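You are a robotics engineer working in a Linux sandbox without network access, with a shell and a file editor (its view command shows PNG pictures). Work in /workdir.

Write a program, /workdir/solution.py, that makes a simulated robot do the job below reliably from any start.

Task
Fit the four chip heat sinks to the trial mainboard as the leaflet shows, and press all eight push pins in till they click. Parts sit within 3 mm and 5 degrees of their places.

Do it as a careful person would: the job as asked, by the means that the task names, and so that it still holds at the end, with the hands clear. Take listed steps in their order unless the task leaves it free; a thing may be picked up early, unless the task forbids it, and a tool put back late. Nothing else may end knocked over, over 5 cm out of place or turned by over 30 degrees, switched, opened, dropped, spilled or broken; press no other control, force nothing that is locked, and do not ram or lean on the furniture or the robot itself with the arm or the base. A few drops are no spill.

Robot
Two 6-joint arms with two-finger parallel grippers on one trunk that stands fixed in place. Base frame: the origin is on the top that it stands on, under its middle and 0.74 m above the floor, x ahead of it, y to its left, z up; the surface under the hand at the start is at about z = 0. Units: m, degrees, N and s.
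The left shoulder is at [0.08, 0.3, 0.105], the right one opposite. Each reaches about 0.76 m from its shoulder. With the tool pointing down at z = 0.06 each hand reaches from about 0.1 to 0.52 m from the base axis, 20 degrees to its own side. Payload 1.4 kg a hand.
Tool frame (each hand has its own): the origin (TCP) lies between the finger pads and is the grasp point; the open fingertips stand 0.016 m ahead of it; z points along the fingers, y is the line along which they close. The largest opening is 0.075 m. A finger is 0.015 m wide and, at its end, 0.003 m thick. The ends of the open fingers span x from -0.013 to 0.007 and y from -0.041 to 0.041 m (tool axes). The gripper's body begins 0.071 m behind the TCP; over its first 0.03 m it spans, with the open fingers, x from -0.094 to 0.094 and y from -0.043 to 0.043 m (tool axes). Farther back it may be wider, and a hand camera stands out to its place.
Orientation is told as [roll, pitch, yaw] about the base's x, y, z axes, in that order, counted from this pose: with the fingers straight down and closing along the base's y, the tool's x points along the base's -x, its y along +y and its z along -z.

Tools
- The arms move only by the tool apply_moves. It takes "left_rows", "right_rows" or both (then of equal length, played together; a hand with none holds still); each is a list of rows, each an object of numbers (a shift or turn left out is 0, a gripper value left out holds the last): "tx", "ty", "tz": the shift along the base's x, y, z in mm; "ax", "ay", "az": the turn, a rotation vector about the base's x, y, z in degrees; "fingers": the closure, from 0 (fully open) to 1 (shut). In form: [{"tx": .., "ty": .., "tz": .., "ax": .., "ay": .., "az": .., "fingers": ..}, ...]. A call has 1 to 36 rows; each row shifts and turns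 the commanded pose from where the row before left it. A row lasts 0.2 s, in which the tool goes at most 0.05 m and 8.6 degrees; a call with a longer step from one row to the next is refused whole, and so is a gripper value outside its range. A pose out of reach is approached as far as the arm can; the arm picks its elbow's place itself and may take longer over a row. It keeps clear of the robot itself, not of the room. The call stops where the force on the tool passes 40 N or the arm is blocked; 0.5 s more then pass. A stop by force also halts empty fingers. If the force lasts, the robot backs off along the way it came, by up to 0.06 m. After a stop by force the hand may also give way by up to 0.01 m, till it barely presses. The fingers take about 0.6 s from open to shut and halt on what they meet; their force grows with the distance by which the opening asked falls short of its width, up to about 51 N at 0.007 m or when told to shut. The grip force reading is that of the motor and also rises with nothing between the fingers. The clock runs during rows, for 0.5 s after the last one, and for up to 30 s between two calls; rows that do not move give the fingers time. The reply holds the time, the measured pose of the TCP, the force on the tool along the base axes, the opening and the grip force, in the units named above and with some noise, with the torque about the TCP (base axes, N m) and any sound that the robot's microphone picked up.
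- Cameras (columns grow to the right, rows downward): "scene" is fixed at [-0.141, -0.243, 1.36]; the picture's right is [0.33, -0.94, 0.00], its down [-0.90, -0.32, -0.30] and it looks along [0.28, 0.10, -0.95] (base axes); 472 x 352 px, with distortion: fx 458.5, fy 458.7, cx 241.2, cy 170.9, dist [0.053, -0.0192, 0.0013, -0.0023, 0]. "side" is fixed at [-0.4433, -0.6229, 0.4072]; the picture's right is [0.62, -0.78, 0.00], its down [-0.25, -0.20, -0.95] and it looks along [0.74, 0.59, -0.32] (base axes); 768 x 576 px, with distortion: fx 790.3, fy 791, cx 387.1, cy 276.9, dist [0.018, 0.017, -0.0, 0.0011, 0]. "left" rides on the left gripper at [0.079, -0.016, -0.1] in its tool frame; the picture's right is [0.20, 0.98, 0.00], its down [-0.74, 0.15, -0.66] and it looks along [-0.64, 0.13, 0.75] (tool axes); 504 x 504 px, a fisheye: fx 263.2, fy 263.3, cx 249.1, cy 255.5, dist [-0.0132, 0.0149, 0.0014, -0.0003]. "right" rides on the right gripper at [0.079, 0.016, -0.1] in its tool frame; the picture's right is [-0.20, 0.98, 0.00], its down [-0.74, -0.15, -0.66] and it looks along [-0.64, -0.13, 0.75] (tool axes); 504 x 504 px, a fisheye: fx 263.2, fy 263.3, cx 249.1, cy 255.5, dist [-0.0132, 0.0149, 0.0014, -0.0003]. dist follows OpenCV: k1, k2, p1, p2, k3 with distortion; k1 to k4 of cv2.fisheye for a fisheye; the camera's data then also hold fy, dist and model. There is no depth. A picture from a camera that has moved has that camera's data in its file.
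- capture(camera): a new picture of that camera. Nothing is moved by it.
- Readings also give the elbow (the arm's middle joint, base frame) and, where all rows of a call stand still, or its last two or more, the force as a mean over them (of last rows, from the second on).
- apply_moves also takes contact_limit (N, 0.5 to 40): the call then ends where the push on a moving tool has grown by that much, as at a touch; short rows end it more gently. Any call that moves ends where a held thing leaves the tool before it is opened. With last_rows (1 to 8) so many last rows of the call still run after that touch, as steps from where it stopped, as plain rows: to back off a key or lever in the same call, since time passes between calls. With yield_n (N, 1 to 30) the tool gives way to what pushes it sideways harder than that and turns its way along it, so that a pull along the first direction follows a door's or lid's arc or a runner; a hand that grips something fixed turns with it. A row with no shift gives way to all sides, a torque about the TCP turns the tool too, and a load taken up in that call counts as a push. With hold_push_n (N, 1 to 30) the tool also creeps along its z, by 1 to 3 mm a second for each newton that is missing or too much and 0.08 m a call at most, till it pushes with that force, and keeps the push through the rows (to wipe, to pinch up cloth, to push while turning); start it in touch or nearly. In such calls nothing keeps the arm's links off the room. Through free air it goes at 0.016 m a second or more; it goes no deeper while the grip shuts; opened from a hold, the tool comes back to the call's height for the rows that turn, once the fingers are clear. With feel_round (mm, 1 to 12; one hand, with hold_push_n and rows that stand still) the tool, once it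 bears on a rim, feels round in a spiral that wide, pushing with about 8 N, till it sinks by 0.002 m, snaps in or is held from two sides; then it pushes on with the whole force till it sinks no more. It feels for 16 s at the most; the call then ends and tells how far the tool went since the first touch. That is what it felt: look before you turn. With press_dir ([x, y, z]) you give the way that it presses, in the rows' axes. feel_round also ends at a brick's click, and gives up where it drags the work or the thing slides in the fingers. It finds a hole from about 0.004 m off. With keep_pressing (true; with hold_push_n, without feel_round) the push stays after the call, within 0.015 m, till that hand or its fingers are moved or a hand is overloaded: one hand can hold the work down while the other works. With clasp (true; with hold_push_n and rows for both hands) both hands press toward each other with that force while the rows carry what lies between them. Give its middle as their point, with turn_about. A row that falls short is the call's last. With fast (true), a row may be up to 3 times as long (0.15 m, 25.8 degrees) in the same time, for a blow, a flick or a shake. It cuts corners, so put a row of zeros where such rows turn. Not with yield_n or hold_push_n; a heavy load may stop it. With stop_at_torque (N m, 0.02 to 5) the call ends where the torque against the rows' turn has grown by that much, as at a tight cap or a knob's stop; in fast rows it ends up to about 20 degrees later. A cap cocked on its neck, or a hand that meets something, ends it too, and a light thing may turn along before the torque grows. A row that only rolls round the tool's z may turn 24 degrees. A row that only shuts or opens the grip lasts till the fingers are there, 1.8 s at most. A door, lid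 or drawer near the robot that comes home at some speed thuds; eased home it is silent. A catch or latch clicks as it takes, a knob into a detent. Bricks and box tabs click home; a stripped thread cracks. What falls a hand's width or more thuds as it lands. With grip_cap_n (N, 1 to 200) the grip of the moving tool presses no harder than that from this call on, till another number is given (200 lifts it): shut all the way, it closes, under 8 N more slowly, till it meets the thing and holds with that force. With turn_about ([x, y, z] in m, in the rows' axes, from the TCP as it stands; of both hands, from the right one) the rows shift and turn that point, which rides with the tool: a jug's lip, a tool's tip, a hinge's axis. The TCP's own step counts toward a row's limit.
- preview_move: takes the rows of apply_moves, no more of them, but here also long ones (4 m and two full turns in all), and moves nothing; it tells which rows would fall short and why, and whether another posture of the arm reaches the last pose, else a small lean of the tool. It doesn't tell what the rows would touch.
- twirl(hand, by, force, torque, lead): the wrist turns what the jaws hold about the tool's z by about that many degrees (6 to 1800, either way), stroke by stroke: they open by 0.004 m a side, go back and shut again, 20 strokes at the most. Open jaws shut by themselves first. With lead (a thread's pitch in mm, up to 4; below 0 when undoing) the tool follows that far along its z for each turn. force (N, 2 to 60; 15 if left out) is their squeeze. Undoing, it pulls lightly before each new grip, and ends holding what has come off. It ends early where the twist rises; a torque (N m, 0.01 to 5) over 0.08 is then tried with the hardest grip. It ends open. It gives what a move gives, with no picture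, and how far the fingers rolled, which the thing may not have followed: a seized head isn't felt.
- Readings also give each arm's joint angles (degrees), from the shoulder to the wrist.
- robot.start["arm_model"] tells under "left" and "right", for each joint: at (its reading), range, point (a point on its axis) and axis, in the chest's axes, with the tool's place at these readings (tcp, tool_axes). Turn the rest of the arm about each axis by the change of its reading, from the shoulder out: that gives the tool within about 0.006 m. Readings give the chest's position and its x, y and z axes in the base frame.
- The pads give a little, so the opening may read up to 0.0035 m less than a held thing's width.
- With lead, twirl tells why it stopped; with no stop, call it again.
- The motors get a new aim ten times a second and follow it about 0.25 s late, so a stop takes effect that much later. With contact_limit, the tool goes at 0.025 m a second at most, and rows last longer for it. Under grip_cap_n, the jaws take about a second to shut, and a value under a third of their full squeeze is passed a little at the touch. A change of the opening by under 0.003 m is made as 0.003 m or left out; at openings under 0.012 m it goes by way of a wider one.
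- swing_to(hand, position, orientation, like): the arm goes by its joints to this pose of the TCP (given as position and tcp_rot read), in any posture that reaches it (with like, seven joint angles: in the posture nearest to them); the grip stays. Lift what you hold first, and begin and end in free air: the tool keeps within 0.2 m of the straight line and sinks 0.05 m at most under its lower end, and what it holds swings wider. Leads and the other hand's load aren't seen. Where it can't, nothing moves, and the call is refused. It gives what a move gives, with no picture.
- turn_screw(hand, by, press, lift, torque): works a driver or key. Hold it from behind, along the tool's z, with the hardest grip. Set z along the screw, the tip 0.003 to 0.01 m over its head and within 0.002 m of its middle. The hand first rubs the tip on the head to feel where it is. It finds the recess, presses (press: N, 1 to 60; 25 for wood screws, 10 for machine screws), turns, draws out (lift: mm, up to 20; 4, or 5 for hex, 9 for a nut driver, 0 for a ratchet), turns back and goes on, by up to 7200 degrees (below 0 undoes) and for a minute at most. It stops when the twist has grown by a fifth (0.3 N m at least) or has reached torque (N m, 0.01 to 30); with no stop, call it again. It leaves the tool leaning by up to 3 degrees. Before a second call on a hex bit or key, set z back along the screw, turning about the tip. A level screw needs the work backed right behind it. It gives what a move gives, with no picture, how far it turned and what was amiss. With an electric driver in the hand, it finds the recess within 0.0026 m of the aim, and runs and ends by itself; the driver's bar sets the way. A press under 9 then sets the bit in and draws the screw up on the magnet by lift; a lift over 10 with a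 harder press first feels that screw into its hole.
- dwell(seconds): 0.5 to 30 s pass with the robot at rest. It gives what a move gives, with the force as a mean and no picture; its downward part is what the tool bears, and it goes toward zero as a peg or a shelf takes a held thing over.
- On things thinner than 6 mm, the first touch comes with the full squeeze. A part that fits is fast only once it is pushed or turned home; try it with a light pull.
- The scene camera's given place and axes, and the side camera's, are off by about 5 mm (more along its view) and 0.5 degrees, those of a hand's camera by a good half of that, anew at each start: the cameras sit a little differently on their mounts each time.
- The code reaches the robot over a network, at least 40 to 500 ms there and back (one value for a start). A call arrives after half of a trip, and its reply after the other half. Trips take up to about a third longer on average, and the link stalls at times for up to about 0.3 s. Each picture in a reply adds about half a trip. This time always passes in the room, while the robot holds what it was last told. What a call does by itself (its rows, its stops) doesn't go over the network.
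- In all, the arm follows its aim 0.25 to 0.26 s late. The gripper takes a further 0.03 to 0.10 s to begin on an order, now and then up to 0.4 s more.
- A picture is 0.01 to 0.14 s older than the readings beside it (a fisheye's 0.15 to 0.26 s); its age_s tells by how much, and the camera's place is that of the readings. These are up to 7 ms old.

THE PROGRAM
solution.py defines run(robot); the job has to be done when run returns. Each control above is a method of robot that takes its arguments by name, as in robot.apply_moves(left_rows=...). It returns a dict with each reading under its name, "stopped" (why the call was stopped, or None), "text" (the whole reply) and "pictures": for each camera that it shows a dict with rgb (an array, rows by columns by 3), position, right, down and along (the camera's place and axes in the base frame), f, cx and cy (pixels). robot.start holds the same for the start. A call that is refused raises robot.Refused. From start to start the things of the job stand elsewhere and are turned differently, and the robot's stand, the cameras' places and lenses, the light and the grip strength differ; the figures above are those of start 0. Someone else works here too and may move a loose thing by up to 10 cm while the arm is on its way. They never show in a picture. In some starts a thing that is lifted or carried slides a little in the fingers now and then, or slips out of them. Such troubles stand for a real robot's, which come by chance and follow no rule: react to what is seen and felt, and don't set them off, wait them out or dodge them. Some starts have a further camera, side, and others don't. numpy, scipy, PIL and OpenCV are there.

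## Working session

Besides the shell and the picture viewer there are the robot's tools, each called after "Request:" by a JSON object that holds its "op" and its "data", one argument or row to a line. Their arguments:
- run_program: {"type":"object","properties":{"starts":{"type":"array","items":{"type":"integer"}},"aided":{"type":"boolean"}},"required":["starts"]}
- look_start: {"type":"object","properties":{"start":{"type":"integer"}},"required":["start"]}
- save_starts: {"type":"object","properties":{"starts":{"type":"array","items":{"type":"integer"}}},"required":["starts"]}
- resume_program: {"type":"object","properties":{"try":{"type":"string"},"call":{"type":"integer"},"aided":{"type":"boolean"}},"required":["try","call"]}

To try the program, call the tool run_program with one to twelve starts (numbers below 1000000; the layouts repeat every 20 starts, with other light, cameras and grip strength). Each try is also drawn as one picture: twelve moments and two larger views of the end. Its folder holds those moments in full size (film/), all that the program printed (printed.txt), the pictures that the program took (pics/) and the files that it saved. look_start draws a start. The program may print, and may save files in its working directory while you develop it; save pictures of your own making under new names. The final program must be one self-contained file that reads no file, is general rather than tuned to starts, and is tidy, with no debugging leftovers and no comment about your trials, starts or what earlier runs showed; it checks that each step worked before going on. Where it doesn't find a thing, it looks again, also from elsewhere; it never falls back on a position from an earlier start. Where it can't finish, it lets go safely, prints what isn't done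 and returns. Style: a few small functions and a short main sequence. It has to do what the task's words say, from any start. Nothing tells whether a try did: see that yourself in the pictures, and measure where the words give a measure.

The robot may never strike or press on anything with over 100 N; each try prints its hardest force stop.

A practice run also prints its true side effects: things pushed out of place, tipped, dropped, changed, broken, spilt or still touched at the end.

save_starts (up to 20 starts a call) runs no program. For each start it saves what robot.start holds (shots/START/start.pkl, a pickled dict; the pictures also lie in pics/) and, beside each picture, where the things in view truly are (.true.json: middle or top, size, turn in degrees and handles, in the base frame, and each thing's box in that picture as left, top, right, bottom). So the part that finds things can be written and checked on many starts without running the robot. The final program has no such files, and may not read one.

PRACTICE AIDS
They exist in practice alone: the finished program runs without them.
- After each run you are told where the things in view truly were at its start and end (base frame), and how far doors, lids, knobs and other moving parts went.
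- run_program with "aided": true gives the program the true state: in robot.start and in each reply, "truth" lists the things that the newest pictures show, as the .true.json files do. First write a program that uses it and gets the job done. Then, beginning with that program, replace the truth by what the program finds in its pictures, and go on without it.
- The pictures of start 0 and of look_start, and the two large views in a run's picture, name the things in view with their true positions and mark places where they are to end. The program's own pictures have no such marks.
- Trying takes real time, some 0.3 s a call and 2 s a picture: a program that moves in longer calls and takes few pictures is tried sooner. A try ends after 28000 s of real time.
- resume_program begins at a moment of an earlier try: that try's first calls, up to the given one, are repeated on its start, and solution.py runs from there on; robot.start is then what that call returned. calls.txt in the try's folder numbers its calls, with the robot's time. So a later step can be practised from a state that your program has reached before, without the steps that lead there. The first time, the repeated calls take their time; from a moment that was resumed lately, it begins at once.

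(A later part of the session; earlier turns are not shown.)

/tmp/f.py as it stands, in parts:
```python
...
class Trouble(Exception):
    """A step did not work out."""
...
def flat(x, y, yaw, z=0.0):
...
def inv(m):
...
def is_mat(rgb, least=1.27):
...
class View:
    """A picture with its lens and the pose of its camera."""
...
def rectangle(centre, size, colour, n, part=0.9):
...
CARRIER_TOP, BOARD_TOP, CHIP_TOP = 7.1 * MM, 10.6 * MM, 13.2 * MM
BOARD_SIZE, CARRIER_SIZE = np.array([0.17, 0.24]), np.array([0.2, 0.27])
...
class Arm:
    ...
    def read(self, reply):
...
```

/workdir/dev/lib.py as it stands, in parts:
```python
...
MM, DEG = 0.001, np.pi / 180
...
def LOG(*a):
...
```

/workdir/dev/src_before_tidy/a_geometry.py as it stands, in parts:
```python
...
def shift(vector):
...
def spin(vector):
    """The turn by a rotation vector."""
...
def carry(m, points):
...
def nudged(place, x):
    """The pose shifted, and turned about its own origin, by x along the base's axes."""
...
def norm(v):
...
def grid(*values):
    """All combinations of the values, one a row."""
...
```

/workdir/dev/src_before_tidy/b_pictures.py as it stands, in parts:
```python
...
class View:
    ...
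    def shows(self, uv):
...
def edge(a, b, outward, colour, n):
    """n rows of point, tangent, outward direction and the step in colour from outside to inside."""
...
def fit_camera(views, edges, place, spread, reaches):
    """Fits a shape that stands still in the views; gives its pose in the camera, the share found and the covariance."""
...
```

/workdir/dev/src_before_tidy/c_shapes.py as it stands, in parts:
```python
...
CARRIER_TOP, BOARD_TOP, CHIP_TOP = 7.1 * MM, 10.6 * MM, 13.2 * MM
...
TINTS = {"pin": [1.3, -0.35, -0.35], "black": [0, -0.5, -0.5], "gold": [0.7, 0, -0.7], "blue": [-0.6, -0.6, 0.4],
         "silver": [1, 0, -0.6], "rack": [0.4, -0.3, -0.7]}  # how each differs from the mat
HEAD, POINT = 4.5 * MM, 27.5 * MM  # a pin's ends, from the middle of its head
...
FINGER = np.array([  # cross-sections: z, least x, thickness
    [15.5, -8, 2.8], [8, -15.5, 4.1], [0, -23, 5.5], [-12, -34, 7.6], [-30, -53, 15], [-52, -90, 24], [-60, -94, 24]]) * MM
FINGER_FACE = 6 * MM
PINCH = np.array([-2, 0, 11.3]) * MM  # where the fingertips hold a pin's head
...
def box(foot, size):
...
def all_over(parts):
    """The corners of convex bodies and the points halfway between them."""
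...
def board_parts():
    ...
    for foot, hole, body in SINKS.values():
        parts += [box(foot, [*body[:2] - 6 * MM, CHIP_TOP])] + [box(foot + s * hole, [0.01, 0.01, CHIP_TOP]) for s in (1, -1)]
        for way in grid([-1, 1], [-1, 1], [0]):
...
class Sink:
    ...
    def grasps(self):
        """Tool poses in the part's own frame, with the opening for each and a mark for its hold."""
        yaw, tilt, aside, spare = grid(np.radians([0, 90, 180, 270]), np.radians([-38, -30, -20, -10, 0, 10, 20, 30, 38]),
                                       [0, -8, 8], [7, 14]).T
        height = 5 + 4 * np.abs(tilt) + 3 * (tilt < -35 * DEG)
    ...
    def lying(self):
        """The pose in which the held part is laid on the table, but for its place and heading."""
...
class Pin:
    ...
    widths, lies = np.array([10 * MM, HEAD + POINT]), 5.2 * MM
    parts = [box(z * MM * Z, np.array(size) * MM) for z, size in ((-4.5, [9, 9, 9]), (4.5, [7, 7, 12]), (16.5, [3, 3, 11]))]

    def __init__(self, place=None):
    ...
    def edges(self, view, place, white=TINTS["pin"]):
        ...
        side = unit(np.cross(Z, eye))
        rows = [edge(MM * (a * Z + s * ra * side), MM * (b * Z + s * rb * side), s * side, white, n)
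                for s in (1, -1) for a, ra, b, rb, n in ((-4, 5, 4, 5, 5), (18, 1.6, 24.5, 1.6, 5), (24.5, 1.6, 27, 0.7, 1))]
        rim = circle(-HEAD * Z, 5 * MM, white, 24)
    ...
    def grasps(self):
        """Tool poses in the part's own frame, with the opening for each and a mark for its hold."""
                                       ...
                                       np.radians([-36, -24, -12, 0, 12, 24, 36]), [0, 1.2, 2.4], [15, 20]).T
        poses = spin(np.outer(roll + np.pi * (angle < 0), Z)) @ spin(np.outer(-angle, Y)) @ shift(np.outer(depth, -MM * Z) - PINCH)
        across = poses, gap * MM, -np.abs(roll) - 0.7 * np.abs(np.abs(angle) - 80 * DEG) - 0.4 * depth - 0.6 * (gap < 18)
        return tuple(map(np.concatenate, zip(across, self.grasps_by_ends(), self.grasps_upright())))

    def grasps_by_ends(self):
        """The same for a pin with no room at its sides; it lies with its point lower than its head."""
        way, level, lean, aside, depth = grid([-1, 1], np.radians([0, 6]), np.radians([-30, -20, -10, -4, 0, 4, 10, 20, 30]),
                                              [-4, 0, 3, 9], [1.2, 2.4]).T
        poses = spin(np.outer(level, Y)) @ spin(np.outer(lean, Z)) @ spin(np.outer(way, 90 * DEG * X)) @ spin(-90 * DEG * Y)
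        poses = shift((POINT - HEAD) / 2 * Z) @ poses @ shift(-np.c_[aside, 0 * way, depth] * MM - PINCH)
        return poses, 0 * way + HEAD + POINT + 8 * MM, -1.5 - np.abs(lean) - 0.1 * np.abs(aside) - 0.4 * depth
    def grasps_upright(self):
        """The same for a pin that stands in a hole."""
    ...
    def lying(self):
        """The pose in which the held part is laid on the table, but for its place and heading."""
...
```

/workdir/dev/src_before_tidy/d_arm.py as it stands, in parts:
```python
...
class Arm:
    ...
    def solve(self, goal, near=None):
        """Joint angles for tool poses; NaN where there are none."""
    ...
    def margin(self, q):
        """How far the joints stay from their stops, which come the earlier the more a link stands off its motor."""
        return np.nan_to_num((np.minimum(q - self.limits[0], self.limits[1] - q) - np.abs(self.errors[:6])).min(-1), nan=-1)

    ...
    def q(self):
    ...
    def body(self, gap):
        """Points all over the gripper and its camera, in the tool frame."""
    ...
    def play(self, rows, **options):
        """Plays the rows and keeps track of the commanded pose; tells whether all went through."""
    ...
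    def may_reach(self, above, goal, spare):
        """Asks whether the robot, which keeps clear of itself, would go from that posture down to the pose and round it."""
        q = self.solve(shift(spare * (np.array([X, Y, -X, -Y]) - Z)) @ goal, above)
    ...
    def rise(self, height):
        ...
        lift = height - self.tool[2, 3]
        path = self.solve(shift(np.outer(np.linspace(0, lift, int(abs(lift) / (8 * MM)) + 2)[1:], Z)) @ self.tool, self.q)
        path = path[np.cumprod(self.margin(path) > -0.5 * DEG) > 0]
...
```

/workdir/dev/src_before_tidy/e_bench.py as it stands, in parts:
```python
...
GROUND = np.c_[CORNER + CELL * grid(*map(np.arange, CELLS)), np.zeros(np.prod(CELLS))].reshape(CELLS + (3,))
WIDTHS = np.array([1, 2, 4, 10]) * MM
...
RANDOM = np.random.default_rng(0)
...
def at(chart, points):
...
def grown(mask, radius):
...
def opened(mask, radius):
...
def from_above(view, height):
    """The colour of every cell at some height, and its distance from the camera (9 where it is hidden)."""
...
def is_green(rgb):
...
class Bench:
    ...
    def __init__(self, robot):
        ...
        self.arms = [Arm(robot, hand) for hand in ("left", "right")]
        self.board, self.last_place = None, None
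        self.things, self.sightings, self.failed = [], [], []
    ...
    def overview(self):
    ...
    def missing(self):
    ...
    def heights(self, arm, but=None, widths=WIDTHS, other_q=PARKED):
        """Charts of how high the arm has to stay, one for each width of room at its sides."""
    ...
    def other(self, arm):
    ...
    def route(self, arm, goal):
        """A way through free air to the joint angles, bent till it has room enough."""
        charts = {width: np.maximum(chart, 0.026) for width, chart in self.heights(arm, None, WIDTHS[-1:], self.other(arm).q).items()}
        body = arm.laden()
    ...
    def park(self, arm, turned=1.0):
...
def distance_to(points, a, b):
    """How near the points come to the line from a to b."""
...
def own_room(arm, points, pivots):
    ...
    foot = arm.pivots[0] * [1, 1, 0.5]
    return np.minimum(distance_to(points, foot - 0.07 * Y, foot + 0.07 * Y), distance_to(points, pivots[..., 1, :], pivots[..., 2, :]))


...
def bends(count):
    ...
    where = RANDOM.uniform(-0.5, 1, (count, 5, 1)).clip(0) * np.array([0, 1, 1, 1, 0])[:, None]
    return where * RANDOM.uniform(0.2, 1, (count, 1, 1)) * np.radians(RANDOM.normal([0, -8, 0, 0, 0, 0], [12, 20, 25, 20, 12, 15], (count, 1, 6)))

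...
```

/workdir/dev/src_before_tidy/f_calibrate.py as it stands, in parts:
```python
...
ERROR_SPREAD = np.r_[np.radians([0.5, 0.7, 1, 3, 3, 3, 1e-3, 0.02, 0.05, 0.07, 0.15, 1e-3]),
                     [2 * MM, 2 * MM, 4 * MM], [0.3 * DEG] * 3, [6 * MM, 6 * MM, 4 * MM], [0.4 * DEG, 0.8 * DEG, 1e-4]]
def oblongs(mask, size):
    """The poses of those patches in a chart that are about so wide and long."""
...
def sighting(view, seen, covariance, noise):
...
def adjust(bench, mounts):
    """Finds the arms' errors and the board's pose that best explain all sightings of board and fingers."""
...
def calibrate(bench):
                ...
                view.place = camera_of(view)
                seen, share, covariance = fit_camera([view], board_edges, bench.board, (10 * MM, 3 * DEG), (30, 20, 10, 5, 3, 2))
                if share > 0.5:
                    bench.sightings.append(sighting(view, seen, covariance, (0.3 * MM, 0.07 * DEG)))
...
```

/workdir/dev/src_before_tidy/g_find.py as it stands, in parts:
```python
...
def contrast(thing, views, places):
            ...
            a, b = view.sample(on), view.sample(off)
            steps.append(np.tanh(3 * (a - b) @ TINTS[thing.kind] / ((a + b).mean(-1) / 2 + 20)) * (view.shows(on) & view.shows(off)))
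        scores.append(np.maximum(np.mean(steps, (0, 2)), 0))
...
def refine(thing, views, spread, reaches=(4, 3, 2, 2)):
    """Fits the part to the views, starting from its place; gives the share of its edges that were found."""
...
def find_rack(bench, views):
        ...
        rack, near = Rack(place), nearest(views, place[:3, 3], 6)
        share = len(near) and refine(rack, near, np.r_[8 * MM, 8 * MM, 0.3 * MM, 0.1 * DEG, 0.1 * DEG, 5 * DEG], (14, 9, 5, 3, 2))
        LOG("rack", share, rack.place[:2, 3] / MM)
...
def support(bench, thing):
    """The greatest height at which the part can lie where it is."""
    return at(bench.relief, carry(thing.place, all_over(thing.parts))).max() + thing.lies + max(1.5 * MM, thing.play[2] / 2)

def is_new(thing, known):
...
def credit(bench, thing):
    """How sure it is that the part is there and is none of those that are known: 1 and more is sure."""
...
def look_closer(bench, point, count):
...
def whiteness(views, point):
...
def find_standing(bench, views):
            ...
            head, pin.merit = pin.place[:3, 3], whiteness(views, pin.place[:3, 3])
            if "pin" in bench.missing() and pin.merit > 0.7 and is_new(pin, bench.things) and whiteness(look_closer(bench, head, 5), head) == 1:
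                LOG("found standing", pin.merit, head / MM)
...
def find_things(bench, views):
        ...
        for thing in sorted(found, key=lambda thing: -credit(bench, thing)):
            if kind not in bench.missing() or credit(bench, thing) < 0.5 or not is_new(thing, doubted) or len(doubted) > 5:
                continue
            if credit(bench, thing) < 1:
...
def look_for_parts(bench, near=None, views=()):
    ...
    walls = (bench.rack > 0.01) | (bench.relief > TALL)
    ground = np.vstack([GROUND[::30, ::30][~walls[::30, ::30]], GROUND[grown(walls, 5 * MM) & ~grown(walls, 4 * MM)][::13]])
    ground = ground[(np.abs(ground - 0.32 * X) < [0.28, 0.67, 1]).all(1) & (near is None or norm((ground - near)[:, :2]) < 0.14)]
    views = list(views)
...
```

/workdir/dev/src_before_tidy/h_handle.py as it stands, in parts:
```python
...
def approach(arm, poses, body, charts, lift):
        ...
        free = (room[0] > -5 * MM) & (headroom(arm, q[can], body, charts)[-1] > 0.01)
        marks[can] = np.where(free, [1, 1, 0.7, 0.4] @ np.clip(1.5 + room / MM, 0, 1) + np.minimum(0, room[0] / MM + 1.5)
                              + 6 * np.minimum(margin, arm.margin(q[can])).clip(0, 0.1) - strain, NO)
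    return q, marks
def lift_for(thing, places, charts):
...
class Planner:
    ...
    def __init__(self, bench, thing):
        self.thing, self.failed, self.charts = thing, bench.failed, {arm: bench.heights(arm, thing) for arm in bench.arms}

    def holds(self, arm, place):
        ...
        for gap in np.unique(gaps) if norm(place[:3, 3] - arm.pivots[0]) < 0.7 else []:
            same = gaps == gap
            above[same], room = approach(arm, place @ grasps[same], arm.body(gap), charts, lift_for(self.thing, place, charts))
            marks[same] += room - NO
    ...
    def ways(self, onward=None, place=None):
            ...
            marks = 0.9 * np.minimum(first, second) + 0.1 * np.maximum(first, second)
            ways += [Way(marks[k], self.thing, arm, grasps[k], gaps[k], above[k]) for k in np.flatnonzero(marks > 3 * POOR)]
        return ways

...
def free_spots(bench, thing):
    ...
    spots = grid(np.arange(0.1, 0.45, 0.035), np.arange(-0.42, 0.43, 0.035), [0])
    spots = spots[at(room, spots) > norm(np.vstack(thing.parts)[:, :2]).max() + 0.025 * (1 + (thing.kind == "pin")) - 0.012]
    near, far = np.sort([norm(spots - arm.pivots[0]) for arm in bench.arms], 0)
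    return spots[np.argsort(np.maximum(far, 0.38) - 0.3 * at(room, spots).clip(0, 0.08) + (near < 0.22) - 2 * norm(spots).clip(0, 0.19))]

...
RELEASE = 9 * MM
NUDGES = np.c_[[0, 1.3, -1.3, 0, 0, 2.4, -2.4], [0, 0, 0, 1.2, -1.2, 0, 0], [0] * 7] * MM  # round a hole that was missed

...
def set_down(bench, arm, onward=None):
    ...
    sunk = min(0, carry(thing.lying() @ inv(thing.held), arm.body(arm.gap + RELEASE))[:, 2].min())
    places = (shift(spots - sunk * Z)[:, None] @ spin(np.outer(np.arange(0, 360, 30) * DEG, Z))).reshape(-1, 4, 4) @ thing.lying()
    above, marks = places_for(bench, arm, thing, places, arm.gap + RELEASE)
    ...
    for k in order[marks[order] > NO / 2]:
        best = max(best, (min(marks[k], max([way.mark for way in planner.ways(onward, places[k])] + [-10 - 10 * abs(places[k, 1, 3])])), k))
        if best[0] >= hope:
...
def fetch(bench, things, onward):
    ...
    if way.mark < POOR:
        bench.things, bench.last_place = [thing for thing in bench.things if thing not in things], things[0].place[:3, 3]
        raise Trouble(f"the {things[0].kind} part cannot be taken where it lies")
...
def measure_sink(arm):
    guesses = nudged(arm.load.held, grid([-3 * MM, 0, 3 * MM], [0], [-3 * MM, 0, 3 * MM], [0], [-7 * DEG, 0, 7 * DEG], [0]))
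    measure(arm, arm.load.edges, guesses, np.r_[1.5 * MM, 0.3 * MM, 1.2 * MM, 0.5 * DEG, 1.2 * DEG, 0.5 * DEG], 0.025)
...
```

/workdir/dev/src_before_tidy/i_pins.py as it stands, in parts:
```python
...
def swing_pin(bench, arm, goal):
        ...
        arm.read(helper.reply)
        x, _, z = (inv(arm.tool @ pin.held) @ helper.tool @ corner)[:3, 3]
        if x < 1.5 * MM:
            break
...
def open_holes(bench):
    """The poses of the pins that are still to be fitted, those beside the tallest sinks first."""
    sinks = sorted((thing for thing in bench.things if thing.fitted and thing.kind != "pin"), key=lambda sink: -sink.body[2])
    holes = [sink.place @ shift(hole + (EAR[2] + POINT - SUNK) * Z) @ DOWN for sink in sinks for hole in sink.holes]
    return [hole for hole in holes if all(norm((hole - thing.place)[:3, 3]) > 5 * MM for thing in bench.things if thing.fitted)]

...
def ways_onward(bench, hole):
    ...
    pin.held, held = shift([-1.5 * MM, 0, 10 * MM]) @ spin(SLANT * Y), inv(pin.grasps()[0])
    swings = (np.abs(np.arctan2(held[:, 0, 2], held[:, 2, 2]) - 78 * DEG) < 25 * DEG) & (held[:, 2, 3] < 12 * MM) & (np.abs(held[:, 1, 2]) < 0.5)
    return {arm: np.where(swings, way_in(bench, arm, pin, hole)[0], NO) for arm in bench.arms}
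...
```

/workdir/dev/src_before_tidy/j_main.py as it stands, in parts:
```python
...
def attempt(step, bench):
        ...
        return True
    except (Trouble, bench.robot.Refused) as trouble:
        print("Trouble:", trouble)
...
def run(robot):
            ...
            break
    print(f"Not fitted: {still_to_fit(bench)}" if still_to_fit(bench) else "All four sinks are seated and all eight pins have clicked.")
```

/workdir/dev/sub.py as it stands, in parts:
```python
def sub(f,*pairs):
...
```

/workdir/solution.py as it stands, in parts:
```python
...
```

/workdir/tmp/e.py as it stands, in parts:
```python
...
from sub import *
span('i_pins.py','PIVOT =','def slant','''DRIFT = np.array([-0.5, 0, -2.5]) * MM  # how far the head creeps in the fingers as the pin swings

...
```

```bash
cd /workdir; cat > /tmp/tidy.py <<'EOF'
import sys; sys.path.insert(0,'dev')
from sub import *
sub('c_shapes.py',
('''    [15.5, -8, 2.8], [8, -15.5, 4.1], [0, -23, 5.5], [-12, -34, 7.6], [-30, -53, 15], [-52, -90, 24], [-60, -94, 24]]) * MM''',
 '''    [15.5, -8, 2.8], [8, -15.5, 4.1], [0, -23, 5.5], [-12, -34, 7.6],
    [-30, -53, 15], [-52, -90, 24], [-60, -94, 24]]) * MM'''),
('''        parts += [box(foot, [*body[:2] - 6 * MM, CHIP_TOP])] + [box(foot + s * hole, [0.01, 0.01, CHIP_TOP]) for s in (1, -1)]''',
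 '''        parts.append(box(foot, [*body[:2] - 6 * MM, CHIP_TOP]))
        parts += [box(foot + s * hole, [0.01, 0.01, CHIP_TOP]) for s in (1, -1)]'''),
('''        yaw, tilt, aside, spare = grid(np.radians([0, 90, 180, 270]), np.radians([-38, -30, -20, -10, 0, 10, 20, 30, 38]),
                                       [0, -8, 8], [7, 14]).T''',
 '''        tilts = np.radians([-38, -30, -20, -10, 0, 10, 20, 30, 38])
        yaw, tilt, aside, spare = grid(np.radians([0, 90, 180, 270]), tilts, [0, -8, 8], [7, 14]).T'''),
('''    parts = [box(z * MM * Z, np.array(size) * MM) for z, size in ((-4.5, [9, 9, 9]), (4.5, [7, 7, 12]), (16.5, [3, 3, 11]))]''',
 '''    parts = [box(z * MM * Z, np.array(size) * MM)
             for z, size in ((-4.5, [9, 9, 9]), (4.5, [7, 7, 12]), (16.5, [3, 3, 11]))]'''),
('''        rows = [edge(MM * (a * Z + s * ra * side), MM * (b * Z + s * rb * side), s * side, white, n)
                for s in (1, -1) for a, ra, b, rb, n in ((-4, 5, 4, 5, 5), (18, 1.6, 24.5, 1.6, 5), (24.5, 1.6, 27, 0.7, 1))]''',
 '''        outline = (-4, 5, 4, 5, 5), (18, 1.6, 24.5, 1.6, 5), (24.5, 1.6, 27, 0.7, 1)  # head, shaft and point
        rows = [edge(MM * (a * Z + s * ra * side), MM * (b * Z + s * rb * side), s * side, white, n)
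                for s in (1, -1) for a, ra, b, rb, n in outline]'''),
('''        poses = spin(np.outer(roll + np.pi * (angle < 0), Z)) @ spin(np.outer(-angle, Y)) @ shift(np.outer(depth, -MM * Z) - PINCH)
        across = poses, gap * MM, -np.abs(roll) - 0.7 * np.abs(np.abs(angle) - 80 * DEG) - 0.4 * depth - 0.6 * (gap < 18)
        return tuple(map(np.concatenate, zip(across, self.grasps_by_ends(), self.grasps_upright())))''',
 '''        turns = spin(np.outer(roll + np.pi * (angle < 0), Z)) @ spin(np.outer(-angle, Y))
        marks = -np.abs(roll) - 0.7 * np.abs(np.abs(angle) - 80 * DEG) - 0.4 * depth - 0.6 * (gap < 18)
        across = turns @ shift(np.outer(depth, -MM * Z) - PINCH), gap * MM, marks
        return tuple(map(np.concatenate, zip(across, self.grasps_by_ends(), self.grasps_upright())))'''),
('''        way, level, lean, aside, depth = grid([-1, 1], np.radians([0, 6]), np.radians([-30, -20, -10, -4, 0, 4, 10, 20, 30]),
                                              [-4, 0, 3, 9], [1.2, 2.4]).T
        poses = spin(np.outer(level, Y)) @ spin(np.outer(lean, Z)) @ spin(np.outer(way, 90 * DEG * X)) @ spin(-90 * DEG * Y)
        poses = shift((POINT - HEAD) / 2 * Z) @ poses @ shift(-np.c_[aside, 0 * way, depth] * MM - PINCH)''',
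 '''        leans = np.radians([-30, -20, -10, -4, 0, 4, 10, 20, 30])
        way, level, lean, aside, depth = grid([-1, 1], np.radians([0, 6]), leans, [-4, 0, 3, 9], [1.2, 2.4]).T
        turns = spin(np.outer(level, Y)) @ spin(np.outer(lean, Z)) @ spin(np.outer(way, 90 * DEG * X))
        turns = turns @ spin(-90 * DEG * Y)
        poses = shift((POINT - HEAD) / 2 * Z) @ turns @ shift(-np.c_[aside, 0 * way, depth] * MM - PINCH)'''))
sub('d_arm.py',
('''        return np.nan_to_num((np.minimum(q - self.limits[0], self.limits[1] - q) - np.abs(self.errors[:6])).min(-1), nan=-1)''',
 '''        margins = np.minimum(q - self.limits[0], self.limits[1] - q) - np.abs(self.errors[:6])
        return np.nan_to_num(margins.min(-1), nan=-1)'''),
('''Asks whether the robot, which keeps clear of itself, would go from that posture down to the pose and round it.''',
 '''Asks whether the robot, keeping clear of itself, would go from that posture down to the pose and round it.'''),
('''        path = self.solve(shift(np.outer(np.linspace(0, lift, int(abs(lift) / (8 * MM)) + 2)[1:], Z)) @ self.tool, self.q)''',
 '''        lifts = np.linspace(0, lift, int(abs(lift) / (8 * MM)) + 2)[1:]
        path = self.solve(shift(np.outer(lifts, Z)) @ self.tool, self.q)'''))
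sub('e_bench.py',
('''        charts = {width: np.maximum(chart, 0.026) for width, chart in self.heights(arm, None, WIDTHS[-1:], self.other(arm).q).items()}''',
 '''        heights = self.heights(arm, None, WIDTHS[-1:], self.other(arm).q)
        charts = {width: np.maximum(chart, 0.026) for width, chart in heights.items()}'''),
('''    return np.minimum(distance_to(points, foot - 0.07 * Y, foot + 0.07 * Y), distance_to(points, pivots[..., 1, :], pivots[..., 2, :]))''',
 '''    return np.minimum(distance_to(points, foot - 0.07 * Y, foot + 0.07 * Y),
                      distance_to(points, pivots[..., 1, :], pivots[..., 2, :]))'''),
('''    return where * RANDOM.uniform(0.2, 1, (count, 1, 1)) * np.radians(RANDOM.normal([0, -8, 0, 0, 0, 0], [12, 20, 25, 20, 12, 15], (count, 1, 6)))''',
 '''    size = RANDOM.uniform(0.2, 1, (count, 1, 1))
    return where * size * np.radians(RANDOM.normal([0, -8, 0, 0, 0, 0], [12, 20, 25, 20, 12, 15], (count, 1, 6)))'''))
sub('f_calibrate.py',
('''                seen, share, covariance = fit_camera([view], board_edges, bench.board, (10 * MM, 3 * DEG), (30, 20, 10, 5, 3, 2))''',
 '''                seen, share, covariance = fit_camera([view], board_edges, bench.board, (10 * MM, 3 * DEG),
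                                                     (30, 20, 10, 5, 3, 2))'''))
sub('g_find.py',
('''            steps.append(np.tanh(3 * (a - b) @ TINTS[thing.kind] / ((a + b).mean(-1) / 2 + 20)) * (view.shows(on) & view.shows(off)))''',
 '''            step = np.tanh(3 * (a - b) @ TINTS[thing.kind] / ((a + b).mean(-1) / 2 + 20))
            steps.append(step * (view.shows(on) & view.shows(off)))'''),
('''        share = len(near) and refine(rack, near, np.r_[8 * MM, 8 * MM, 0.3 * MM, 0.1 * DEG, 0.1 * DEG, 5 * DEG], (14, 9, 5, 3, 2))''',
 '''        spread = np.r_[8 * MM, 8 * MM, 0.3 * MM, 0.1 * DEG, 0.1 * DEG, 5 * DEG]
        share = len(near) and refine(rack, near, spread, (14, 9, 5, 3, 2))'''),
('''    return at(bench.relief, carry(thing.place, all_over(thing.parts))).max() + thing.lies + max(1.5 * MM, thing.play[2] / 2)''',
 '''    ground = at(bench.relief, carry(thing.place, all_over(thing.parts))).max()
    return ground + thing.lies + max(1.5 * MM, thing.play[2] / 2)'''),
('''            if "pin" in bench.missing() and pin.merit > 0.7 and is_new(pin, bench.things) and whiteness(look_closer(bench, head, 5), head) == 1:''',
 '''            likely = "pin" in bench.missing() and pin.merit > 0.7 and is_new(pin, bench.things)
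            if likely and whiteness(look_closer(bench, head, 5), head) == 1:'''),
('''            if kind not in bench.missing() or credit(bench, thing) < 0.5 or not is_new(thing, doubted) or len(doubted) > 5:
                continue''',
 '''            if kind not in bench.missing() or len(doubted) > 5:
                break
            if credit(bench, thing) < 0.5 or not is_new(thing, doubted):
                continue'''),
('''    ground = np.vstack([GROUND[::30, ::30][~walls[::30, ::30]], GROUND[grown(walls, 5 * MM) & ~grown(walls, 4 * MM)][::13]])
    ground = ground[(np.abs(ground - 0.32 * X) < [0.28, 0.67, 1]).all(1) & (near is None or norm((ground - near)[:, :2]) < 0.14)]''',
 '''    along_walls = GROUND[grown(walls, 5 * MM) & ~grown(walls, 4 * MM)][::13]
    ground = np.vstack([GROUND[::30, ::30][~walls[::30, ::30]], along_walls])
    ground = ground[(np.abs(ground - 0.32 * X) < [0.28, 0.67, 1]).all(1)]
    if near is not None:
        ground = ground[norm((ground - near)[:, :2]) < 0.14]'''))
sub('h_handle.py',
('''        marks[can] = np.where(free, [1, 1, 0.7, 0.4] @ np.clip(1.5 + room / MM, 0, 1) + np.minimum(0, room[0] / MM + 1.5)
                              + 6 * np.minimum(margin, arm.margin(q[can])).clip(0, 0.1) - strain, NO)''',
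 '''        ease = [1, 1, 0.7, 0.4] @ np.clip(1.5 + room / MM, 0, 1) + np.minimum(0, room[0] / MM + 1.5)
        marks[can] = np.where(free, ease + 6 * np.minimum(margin, arm.margin(q[can])).clip(0, 0.1) - strain, NO)'''),
('''        self.thing, self.failed, self.charts = thing, bench.failed, {arm: bench.heights(arm, thing) for arm in bench.arms}''',
 '''        self.thing, self.failed = thing, bench.failed
        self.charts = {arm: bench.heights(arm, thing) for arm in bench.arms}'''),
('''            same = gaps == gap
            above[same], room = approach(arm, place @ grasps[same], arm.body(gap), charts, lift_for(self.thing, place, charts))''',
 '''            same, lift = gaps == gap, lift_for(self.thing, place, charts)
            above[same], room = approach(arm, place @ grasps[same], arm.body(gap), charts, lift)'''),
('''            ways += [Way(marks[k], self.thing, arm, grasps[k], gaps[k], above[k]) for k in np.flatnonzero(marks > 3 * POOR)]''',
 '''            ways += [Way(marks[k], self.thing, arm, grasps[k], gaps[k], above[k])
                     for k in np.flatnonzero(marks > 3 * POOR)]'''),
('''    spots = spots[at(room, spots) > norm(np.vstack(thing.parts)[:, :2]).max() + 0.025 * (1 + (thing.kind == "pin")) - 0.012]''',
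 '''    needed = norm(np.vstack(thing.parts)[:, :2]).max() + (0.038 if thing.kind == "pin" else 0.013)
    spots = spots[at(room, spots) > needed]'''),
('''    return spots[np.argsort(np.maximum(far, 0.38) - 0.3 * at(room, spots).clip(0, 0.08) + (near < 0.22) - 2 * norm(spots).clip(0, 0.19))]''',
 '''    cost = np.maximum(far, 0.38) - 0.3 * at(room, spots).clip(0, 0.08) + (near < 0.22) - 2 * norm(spots).clip(0, 0.19)
    return spots[np.argsort(cost)]'''),
('''NUDGES = np.c_[[0, 1.3, -1.3, 0, 0, 2.4, -2.4], [0, 0, 0, 1.2, -1.2, 0, 0], [0] * 7] * MM  # round a hole that was missed''',
 '''NUDGES = np.c_[[0, 1.3, -1.3, 0, 0, 2.4, -2.4], [0, 0, 0, 1.2, -1.2, 0, 0], [0] * 7] * MM  # round a missed hole'''),
('''    places = (shift(spots - sunk * Z)[:, None] @ spin(np.outer(np.arange(0, 360, 30) * DEG, Z))).reshape(-1, 4, 4) @ thing.lying()''',
 '''    headings = spin(np.outer(np.arange(0, 360, 30) * DEG, Z))
    places = (shift(spots - sunk * Z)[:, None] @ headings).reshape(-1, 4, 4) @ thing.lying()'''),
('''        best = max(best, (min(marks[k], max([way.mark for way in planner.ways(onward, places[k])] + [-10 - 10 * abs(places[k, 1, 3])])), k))''',
 '''        again = max([way.mark for way in planner.ways(onward, places[k])] + [-10 - 10 * abs(places[k, 1, 3])])
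        best = max(best, (min(marks[k], again), k))'''),
('''        bench.things, bench.last_place = [thing for thing in bench.things if thing not in things], things[0].place[:3, 3]''',
 '''        bench.things = [thing for thing in bench.things if thing not in things]
        bench.last_place = things[0].place[:3, 3]'''),
('''    guesses = nudged(arm.load.held, grid([-3 * MM, 0, 3 * MM], [0], [-3 * MM, 0, 3 * MM], [0], [-7 * DEG, 0, 7 * DEG], [0]))''',
 '''    slid = [-3 * MM, 0, 3 * MM]
    guesses = nudged(arm.load.held, grid(slid, [0], slid, [0], [-7 * DEG, 0, 7 * DEG], [0]))'''))
sub('i_pins.py',
('''    sinks = sorted((thing for thing in bench.things if thing.fitted and thing.kind != "pin"), key=lambda sink: -sink.body[2])''',
 '''    fitted = [thing for thing in bench.things if thing.fitted]
    sinks = sorted((thing for thing in fitted if thing.kind != "pin"), key=lambda sink: -sink.body[2])'''),
('''    return [hole for hole in holes if all(norm((hole - thing.place)[:3, 3]) > 5 * MM for thing in bench.things if thing.fitted)]''',
 '''    return [hole for hole in holes if all(norm((hole - thing.place)[:3, 3]) > 5 * MM for thing in fitted)]'''),
('''    swings = (np.abs(np.arctan2(held[:, 0, 2], held[:, 2, 2]) - 78 * DEG) < 25 * DEG) & (held[:, 2, 3] < 12 * MM) & (np.abs(held[:, 1, 2]) < 0.5)''',
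 '''    slants = np.arctan2(held[:, 0, 2], held[:, 2, 2])
    swings = (np.abs(slants - 78 * DEG) < 25 * DEG) & (held[:, 2, 3] < 12 * MM) & (np.abs(held[:, 1, 2]) < 0.5)'''))
sub('j_main.py',
('''    print(f"Not fitted: {still_to_fit(bench)}" if still_to_fit(bench) else "All four sinks are seated and all eight pins have clicked.")''',
 '''    left = still_to_fit(bench)
    print(f"Not fitted: {left}" if left else "All four sinks are seated and all eight pins have clicked.")'''),
('''    except (Trouble, bench.robot.Refused) as trouble:''','''    except (Trouble, bench.robot.Refused, ValueError, IndexError, cv2.error) as trouble:'''))
EOF
python /tmp/tidy.py && ./build.sh; grep -n 'find_board\|def overview' src/*.py dev/*.py | grep -v 'lib\|final_' | head; sed -n '/def adjust/,/^def camera_of/p;/def find_board/,/^def sighting/p' src/f_calibrate.py; sed -n '/^def look_round/,/^def find_again/p' src/g_find.py; grep -n 'r = adjust' -A2 src/*.py
```

```text
src/e_bench.py:79:    def overview(self):
src/g_find.py:192:    bench.board = bench.rough_board = find_board(view)
dev/stage1.py:8:    scenes.append(b.overview()); b.board=b.rough_board=find_board(scenes[-1])
dev/t19.py:11:    try: m=find_board(View(pic(fs[2]),[])); print('   ->',m[:2,3],np.arctan2(m[1,0],m[0,0])/DEG)
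dev/t6.py:11:    b.board=find_board(v); b.draw_relief(); bs.append(b)
dev/t60.py:7:            try: m=find_board(View(s['pictures'][cam],[])); o.append(f"{m[0,3]/MM:.0f},{m[1,3]/MM:.0f},{np.arctan2(m[1,0],m[0,0])/DEG:.0f}")
def find_board(view):
    """The board's rough pose: a green oblong on the mat, with the yellow connector on its near side."""
    rgb, distance = from_above(view, BOARD_TOP)
    around = rectangle(0 * Z, CARRIER_SIZE + 0.03, Z, 20)[:, :3]
    connector = grid(np.arange(-85, -69), np.arange(25, 75), [0]) * MM
    for place in oblongs(~opened(~is_green(rgb) | (distance > 2), 6 * MM), BOARD_SIZE):
        if is_mat(at(rgb, carry(place, around)), 1.17).mean() > 0.4:
            return max(place, place @ spin(np.pi * Z), key=lambda m: (at(rgb, carry(m, connector)) @ [1, 0, -1]).mean())
    raise Trouble("the board is not in sight")


def sighting(view, seen, covariance, noise):
def adjust(bench, mounts):
    """Finds the arms' errors and the board's pose that best explain all sightings of board and fingers."""
    def misses(x):
        bench.board, rows = flat(*x[48:]), [(x[48:50] - bench.rough_board[:2, 3]) / (5 * MM)]
        for arm, errors in zip(bench.arms, x[:48].reshape(2, -1)):
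            arm.errors = errors
            rows.append(errors / ERROR_SPREAD)
            pairs = [(inv(arm.mount), s) for s in mounts if s[0].arm is arm]
            pairs += [(inv(camera_of(s[0])) @ bench.board, s) for s in bench.sightings if s[0].arm is arm]
            rows += [weight @ between(np.eye(4), expected @ inv(seen)) for expected, (_, seen, weight) in pairs]
        return np.concatenate(rows)

    x = np.r_[bench.arms[0].errors, bench.arms[1].errors, bench.board[:2, 3], between(np.eye(4), bench.board)[5]]
    for _ in range(3):
        r, j = linearise(misses, x)
        weighted = j.T / (1 + (r / 3) ** 2)
        x = x - np.linalg.solve(weighted @ j + np.eye(len(x)), weighted @ r)
    return misses(x)


def camera_of(view):
def look_round(bench):
    """Finds the board, learns the arms' errors from it, and finds the parts."""
    for turned in (0.3, 1):
        for arm in bench.arms:
            bench.park(arm, turned)
        view = bench.overview()
    bench.board = bench.rough_board = find_board(view)
    bench.draw_relief()
    views = calibrate(bench)
    for view in views:
        bench.note_ground(view)
    bench.draw_relief()
    look_for_parts(bench, None, views)


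def find_again(bench):
src/f_calibrate.py:92:                    r = adjust(bench, mounts)
src/f_calibrate.py-93-        if sum(s[0].arm is arm for s in bench.sightings) < 5:
src/f_calibrate.py-94-            raise Trouble(f"the {arm.hand} camera does not see the board well")
```

```bash
cd /workdir; cat > /tmp/tidy2.py <<'EOF'
import sys; sys.path.insert(0,'dev')
from sub import *
span('f_calibrate.py','def find_board(view):','def sighting(','''def far_views(bench):
    """Views of the whole table: from above, with the arms parked in two ways, and from the side if it can be had."""
    views = []
    for turned in (0.3, 1):
        for arm in bench.arms:
            bench.park(arm, turned)
        views.append(bench.overview())
    yield from reversed(views)
    if "side" in bench.robot.start["pictures"]:
        yield View(bench.robot.capture(camera="side")["pictures"]["side"], [])


def find_board(views):
    """The board's rough pose: a green oblong on the mat, with the yellow connector on its near side."""
    around = rectangle(0 * Z, CARRIER_SIZE + 0.03, Z, 20)[:, :3]
    connector = grid(np.arange(-85, -69), np.arange(25, 75), [0]) * MM
    for view in views:
        rgb, distance = from_above(view, BOARD_TOP)
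        for place in oblongs(~opened(~is_green(rgb) | (distance > 2), 6 * MM), BOARD_SIZE):
            if is_mat(at(rgb, carry(place, around)), 1.17).mean() > 0.4:
                both_ways = place, place @ spin(np.pi * Z)
                return max(both_ways, key=lambda m: (at(rgb, carry(m, connector)) @ [1, 0, -1]).mean())
    raise Trouble("the board is not in sight")


''')
sub('f_calibrate.py',
('''    def misses(x):
        bench.board, rows = flat(*x[48:]), [(x[48:50] - bench.rough_board[:2, 3]) / (5 * MM)]
        for arm, errors in zip(bench.arms, x[:48].reshape(2, -1)):
            arm.errors = errors
            rows.append(errors / ERROR_SPREAD)
''','''    def adopt(x):
        bench.arms[0].errors, bench.arms[1].errors, bench.board = x[:24], x[24:48], flat(*x[48:])

    def misses(x):
        adopt(x)
        rows = [(bench.board - bench.rough_board)[:2, 3] / (5 * MM)]
        for arm in bench.arms:
            rows.append(arm.errors / ERROR_SPREAD)
'''),
('''    return misses(x)


def camera_of''','''    adopt(x)


def camera_of'''),
('r = adjust(bench, mounts)','adjust(bench, mounts)'))
sub('g_find.py',('''    for turned in (0.3, 1):
        for arm in bench.arms:
            bench.park(arm, turned)
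        view = bench.overview()
    bench.board = bench.rough_board = find_board(view)
''','''    bench.board = bench.rough_board = find_board(far_views(bench))
'''))
sub('e_bench.py',('self.board, self.last_place = None, None','self.board, self.rough_board, self.last_place = None, None, None'))
EOF
python /tmp/tidy2.py && ./build.sh && python dev/final.py /tmp/f.py; grep -n '.\{121,\}' /tmp/f.py; grep -n 'LOG' src/*.py | cut -c1-170
```

```text
1818 lines
src/a_geometry.py:20:def LOG(*a):
src/d_arm.py:174:            if norm(between(before, self.told)[:3]) > 1.5 * MM: LOG("anchor", self.aim_known, between(before, self.told) / np.repeat([MM, DEG], 3))
src/e_bench.py:155:            LOG("cut short")
src/f_calibrate.py:97:        LOG("fingers", _)
src/f_calibrate.py:112:        LOG("rms", r.std(), len(bench.sightings))
src/g_find.py:93:        LOG("rack", share, rack.place[:2, 3] / MM)
src/g_find.py:137:                LOG("found standing", pin.merit, head / MM)
src/g_find.py:156:                LOG("closer", kind, doubted[-1].merit, thing.merit, doubted[-1].place[:3, 3] / MM)
src/g_find.py:158:                LOG("found", kind, thing.merit, thing.place[:3, 3] / MM, thing.place[:3, 2])
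src/g_find.py:201:            LOG("search", bench.missing(), near)
src/h_handle.py:50:        LOG("  barred", way.mark)
src/h_handle.py:117:    LOG("  spot", share, score, between(expected, thing.place) / np.repeat([MM, DEG], 3))
src/h_handle.py:127:    LOG("  board", share, between(bench.board, view.place @ seen) / np.repeat([MM, DEG], 3))
src/h_handle.py:138:        LOG("  down", arm.off(goal) / MM, arm.reply[arm.hand + "_force"])
src/h_handle.py:159:    LOG("  in hand", share, between(before, held) / np.repeat([MM, DEG], 3))
src/h_handle.py:197:    LOG("pick", thing.kind, arm.hand, np.abs(thing.grasps()[0] - grasp).sum((1, 2)).argmin(), way.mark, thing.place[:3, 3] / MM)
src/h_handle.py:216:    LOG("  held", arm.gap, thing.held[:3, 3] / MM)
src/h_handle.py:248:    LOG("set down", best[0], places[k, :3, 3] / MM)
src/h_handle.py:294:    LOG("  seated", share, miss / np.repeat([MM, DEG], 3))
src/h_handle.py:304:    LOG("seat", marks)
src/h_handle.py:313:        LOG("  lined", ok, arm.off(goal, point) / MM)
src/h_handle.py:316:        LOG("  lowered", arm.off(goal, point) / MM, arm.reply[arm.hand + "_force"])
src/i_pins.py:38:    LOG("  swing", start / DEG, x / MM, z / MM, yielded / MM)
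src/i_pins.py:60:    LOG("  pin", 0, slant(pin) / DEG, pin.held[:3, 3] / MM)
src/i_pins.py:92:    LOG("  lined", ok, arm.off(goal, point) / MM)
src/i_pins.py:97:        LOG("  press", off / MM, arm.reply[arm.hand + "_force"], arm.clicks - clicks, between(goal, arm.tool)[3:] / DEG)
src/i_pins.py:109:    LOG("insert", mark, (inv(bench.board) @ place)[:2, 3] / MM, above / DEG)
src/j_main.py:63:        LOG("TROUBLE", trouble)
```

```bash
cd /workdir; python - <<'EOF'
import sys; sys.path.insert(0,'dev')
from sub import *
sub('f_calibrate.py',('LOG("rms", r.std(), len','LOG("sightings", len'))
sub('i_pins.py',('''        x, _, z = (inv(arm.tool @ pin.held) @ helper.tool @ corner)[:3, 3]
        if x < 1.5 * MM:''','''        if (inv(arm.tool @ pin.held) @ helper.tool @ corner)[0, 3] < 1.5 * MM:'''),('start / DEG, x / MM, z / MM, yielded','start / DEG, yielded'))
EOF
./build.sh; python dev/final.py /tmp/f.py; cat > dev/unused.py <<'EOF'
import ast,sys,builtins,collections
t=ast.parse(open(sys.argv[1]).read())
loads=collections.Counter(n.id for n in ast.walk(t) if isinstance(n,ast.Name) and isinstance(n.ctx,ast.Load))
attrs=collections.Counter(n.attr for n in ast.walk(t) if isinstance(n,ast.Attribute) and isinstance(n.ctx,ast.Load))
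glob=set(dir(builtins))
for n in t.body:
    if isinstance(n,(ast.FunctionDef,ast.ClassDef)):
        glob.add(n.name)
        if not loads[n.name]: print('unused def',n.name)
    elif isinstance(n,(ast.Import,ast.ImportFrom)):
        for a in n.names:
            glob.add(a.asname or a.name)
            if not loads[a.asname or a.name]: print('unused import',a.name)
    else:
        for m in ast.walk(n):
            if isinstance(m,ast.Name) and isinstance(m.ctx,ast.Store):
                glob.add(m.id)
                if not loads[m.id]: print('unused global',m.id)
def funcs(t):
    for n in t.body:
        if isinstance(n,ast.FunctionDef): yield n
        if isinstance(n,ast.ClassDef):
            for m in n.body:
                if isinstance(m,ast.FunctionDef):
                    if not attrs[m.name] and not m.name.startswith('__'): print('unused method',n.name,m.name)
                    yield m
for f in funcs(t):
    st={m.id for m in ast.walk(f) if isinstance(m,ast.Name) and isinstance(m.ctx,ast.Store)}|{m.arg for m in ast.walk(f) if isinstance(m,ast.arg)}|{m.name for m in ast.walk(f) if isinstance(m,(ast.FunctionDef,ast.ExceptHandler)) and m is not f and m.name}
    ld={m.id for m in ast.walk(f) if isinstance(m,ast.Name) and isinstance(m.ctx,ast.Load)}
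    u=st-ld-{'_','self'}
    if u: print(f.name,'unused',u)
    if ld-st-glob: print(f.name,'UNDEFINED',ld-st-glob)
for n in ast.walk(t):
    if isinstance(n,ast.Attribute) and isinstance(n.ctx,ast.Store) and not attrs[n.attr]: print('unused attr',n.attr)
EOF
python dev/unused.py /tmp/f.py; sed -n '/^def run/,$p' /tmp/f.py; grep -n '#' /tmp/f.py | grep -v -- '-----' | cut -c1-160
```

```text
1817 lines
unused def run
board_edges unused {'view', 'place'}
finger_edges unused {'place'}
def run(robot):
    bench, states = Bench(robot), []
    while still_to_fit(bench) and states.count(still_to_fit(bench)) < 8:
        attempt(do_job, bench)
        states.append(still_to_fit(bench))
        if not any(attempt(step, bench) for step in (stand_back, stand_back, stand_back, let_down)):
            break
    left = still_to_fit(bench)
    print(f"Not fitted: {left}" if left else "All four sinks are seated and all eight pins have clicked.")
96:MAT = np.array([0.62, 0.84, 1.0])  # the colour of the table's mat in white light
236:SINKS = {  # in the leaflet's order: seat on the board, one of the two holes, body
244:         "silver": [1, 0, -0.6], "rack": [0.4, -0.3, -0.7]}  # how each differs from the mat
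245:HEAD, POINT = 4.5 * MM, 27.5 * MM  # a pin's ends, from the middle of its head
247:FINGER = np.array([  # cross-sections: z, least x, thickness
251:PINCH = np.array([-2, 0, 11.3]) * MM  # where the fingertips hold a pin's head
252:SLANT = 30 * DEG  # between an upright pin and the fingers, for the hand to have room beside a sink
253:SUNK = 11.5 * MM  # how far a fitted pin's point lies under the top of the ear
408:        outline = (-4, 5, 4, 5, 5), (18, 1.6, 24.5, 1.6, 5), (24.5, 1.6, 27, 0.7, 1)  # head, shaft and point
480:GIVE = 1 / np.array([80, 80, 80, 10, 10, 10]) + SAG  # of the joints, per newton metre
502:        self.errors = np.zeros(24)  # six each: joint offsets, joint sag, camera mount, base
720:SHELF = np.array([0.5, 0.41])  # x and z of its lower front edge, at their least
721:PLATE, POLE = np.array([0.078, 0.204, 0.005]), 0.05  # under each arm; the radius of the pole between the arms
722:LOW, TALL = 0.03, 0.09  # the height that is allowed for small things of unknown shape; that of a carton
1284:NO, POOR, FAIR, GOOD = -99.0, -3.0, 2.0, 2.7  # marks for the room and reach that a move has
1386:NUDGES = np.c_[[0, 1.3, -1.3, 0, 0, 2.4, -2.4], [0, 0, 0, 1.2, -1.2, 0, 0], [0] * 7] * MM  # round a missed hole
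1482:    if thing.kind == "pin" and inv(grasp)[0, 3] > 2 * MM:  # the fingers come down beside a wall and slide up to it
1607:STATION = np.radians([68, -16, 132, 20, 95, -93])  # where a hand shows its pin to the other one
1608:BARB = 5 * MM  # how far above its place a pin stands until it clicks
1609:DRIFT = np.array([-1.0, 0, -0.4]) * MM  # how far the head creeps in the fingers as the pin swings
1751:        if way.thing.held[2, 2] > 0.8:  # held along the fingers, it topples when it is let go
```

```bash
cd /workdir; python dev/final.py solution.py; cp solution.py dev/final_v2.py; python -c "import solution"
```

```text
1817 lines
```

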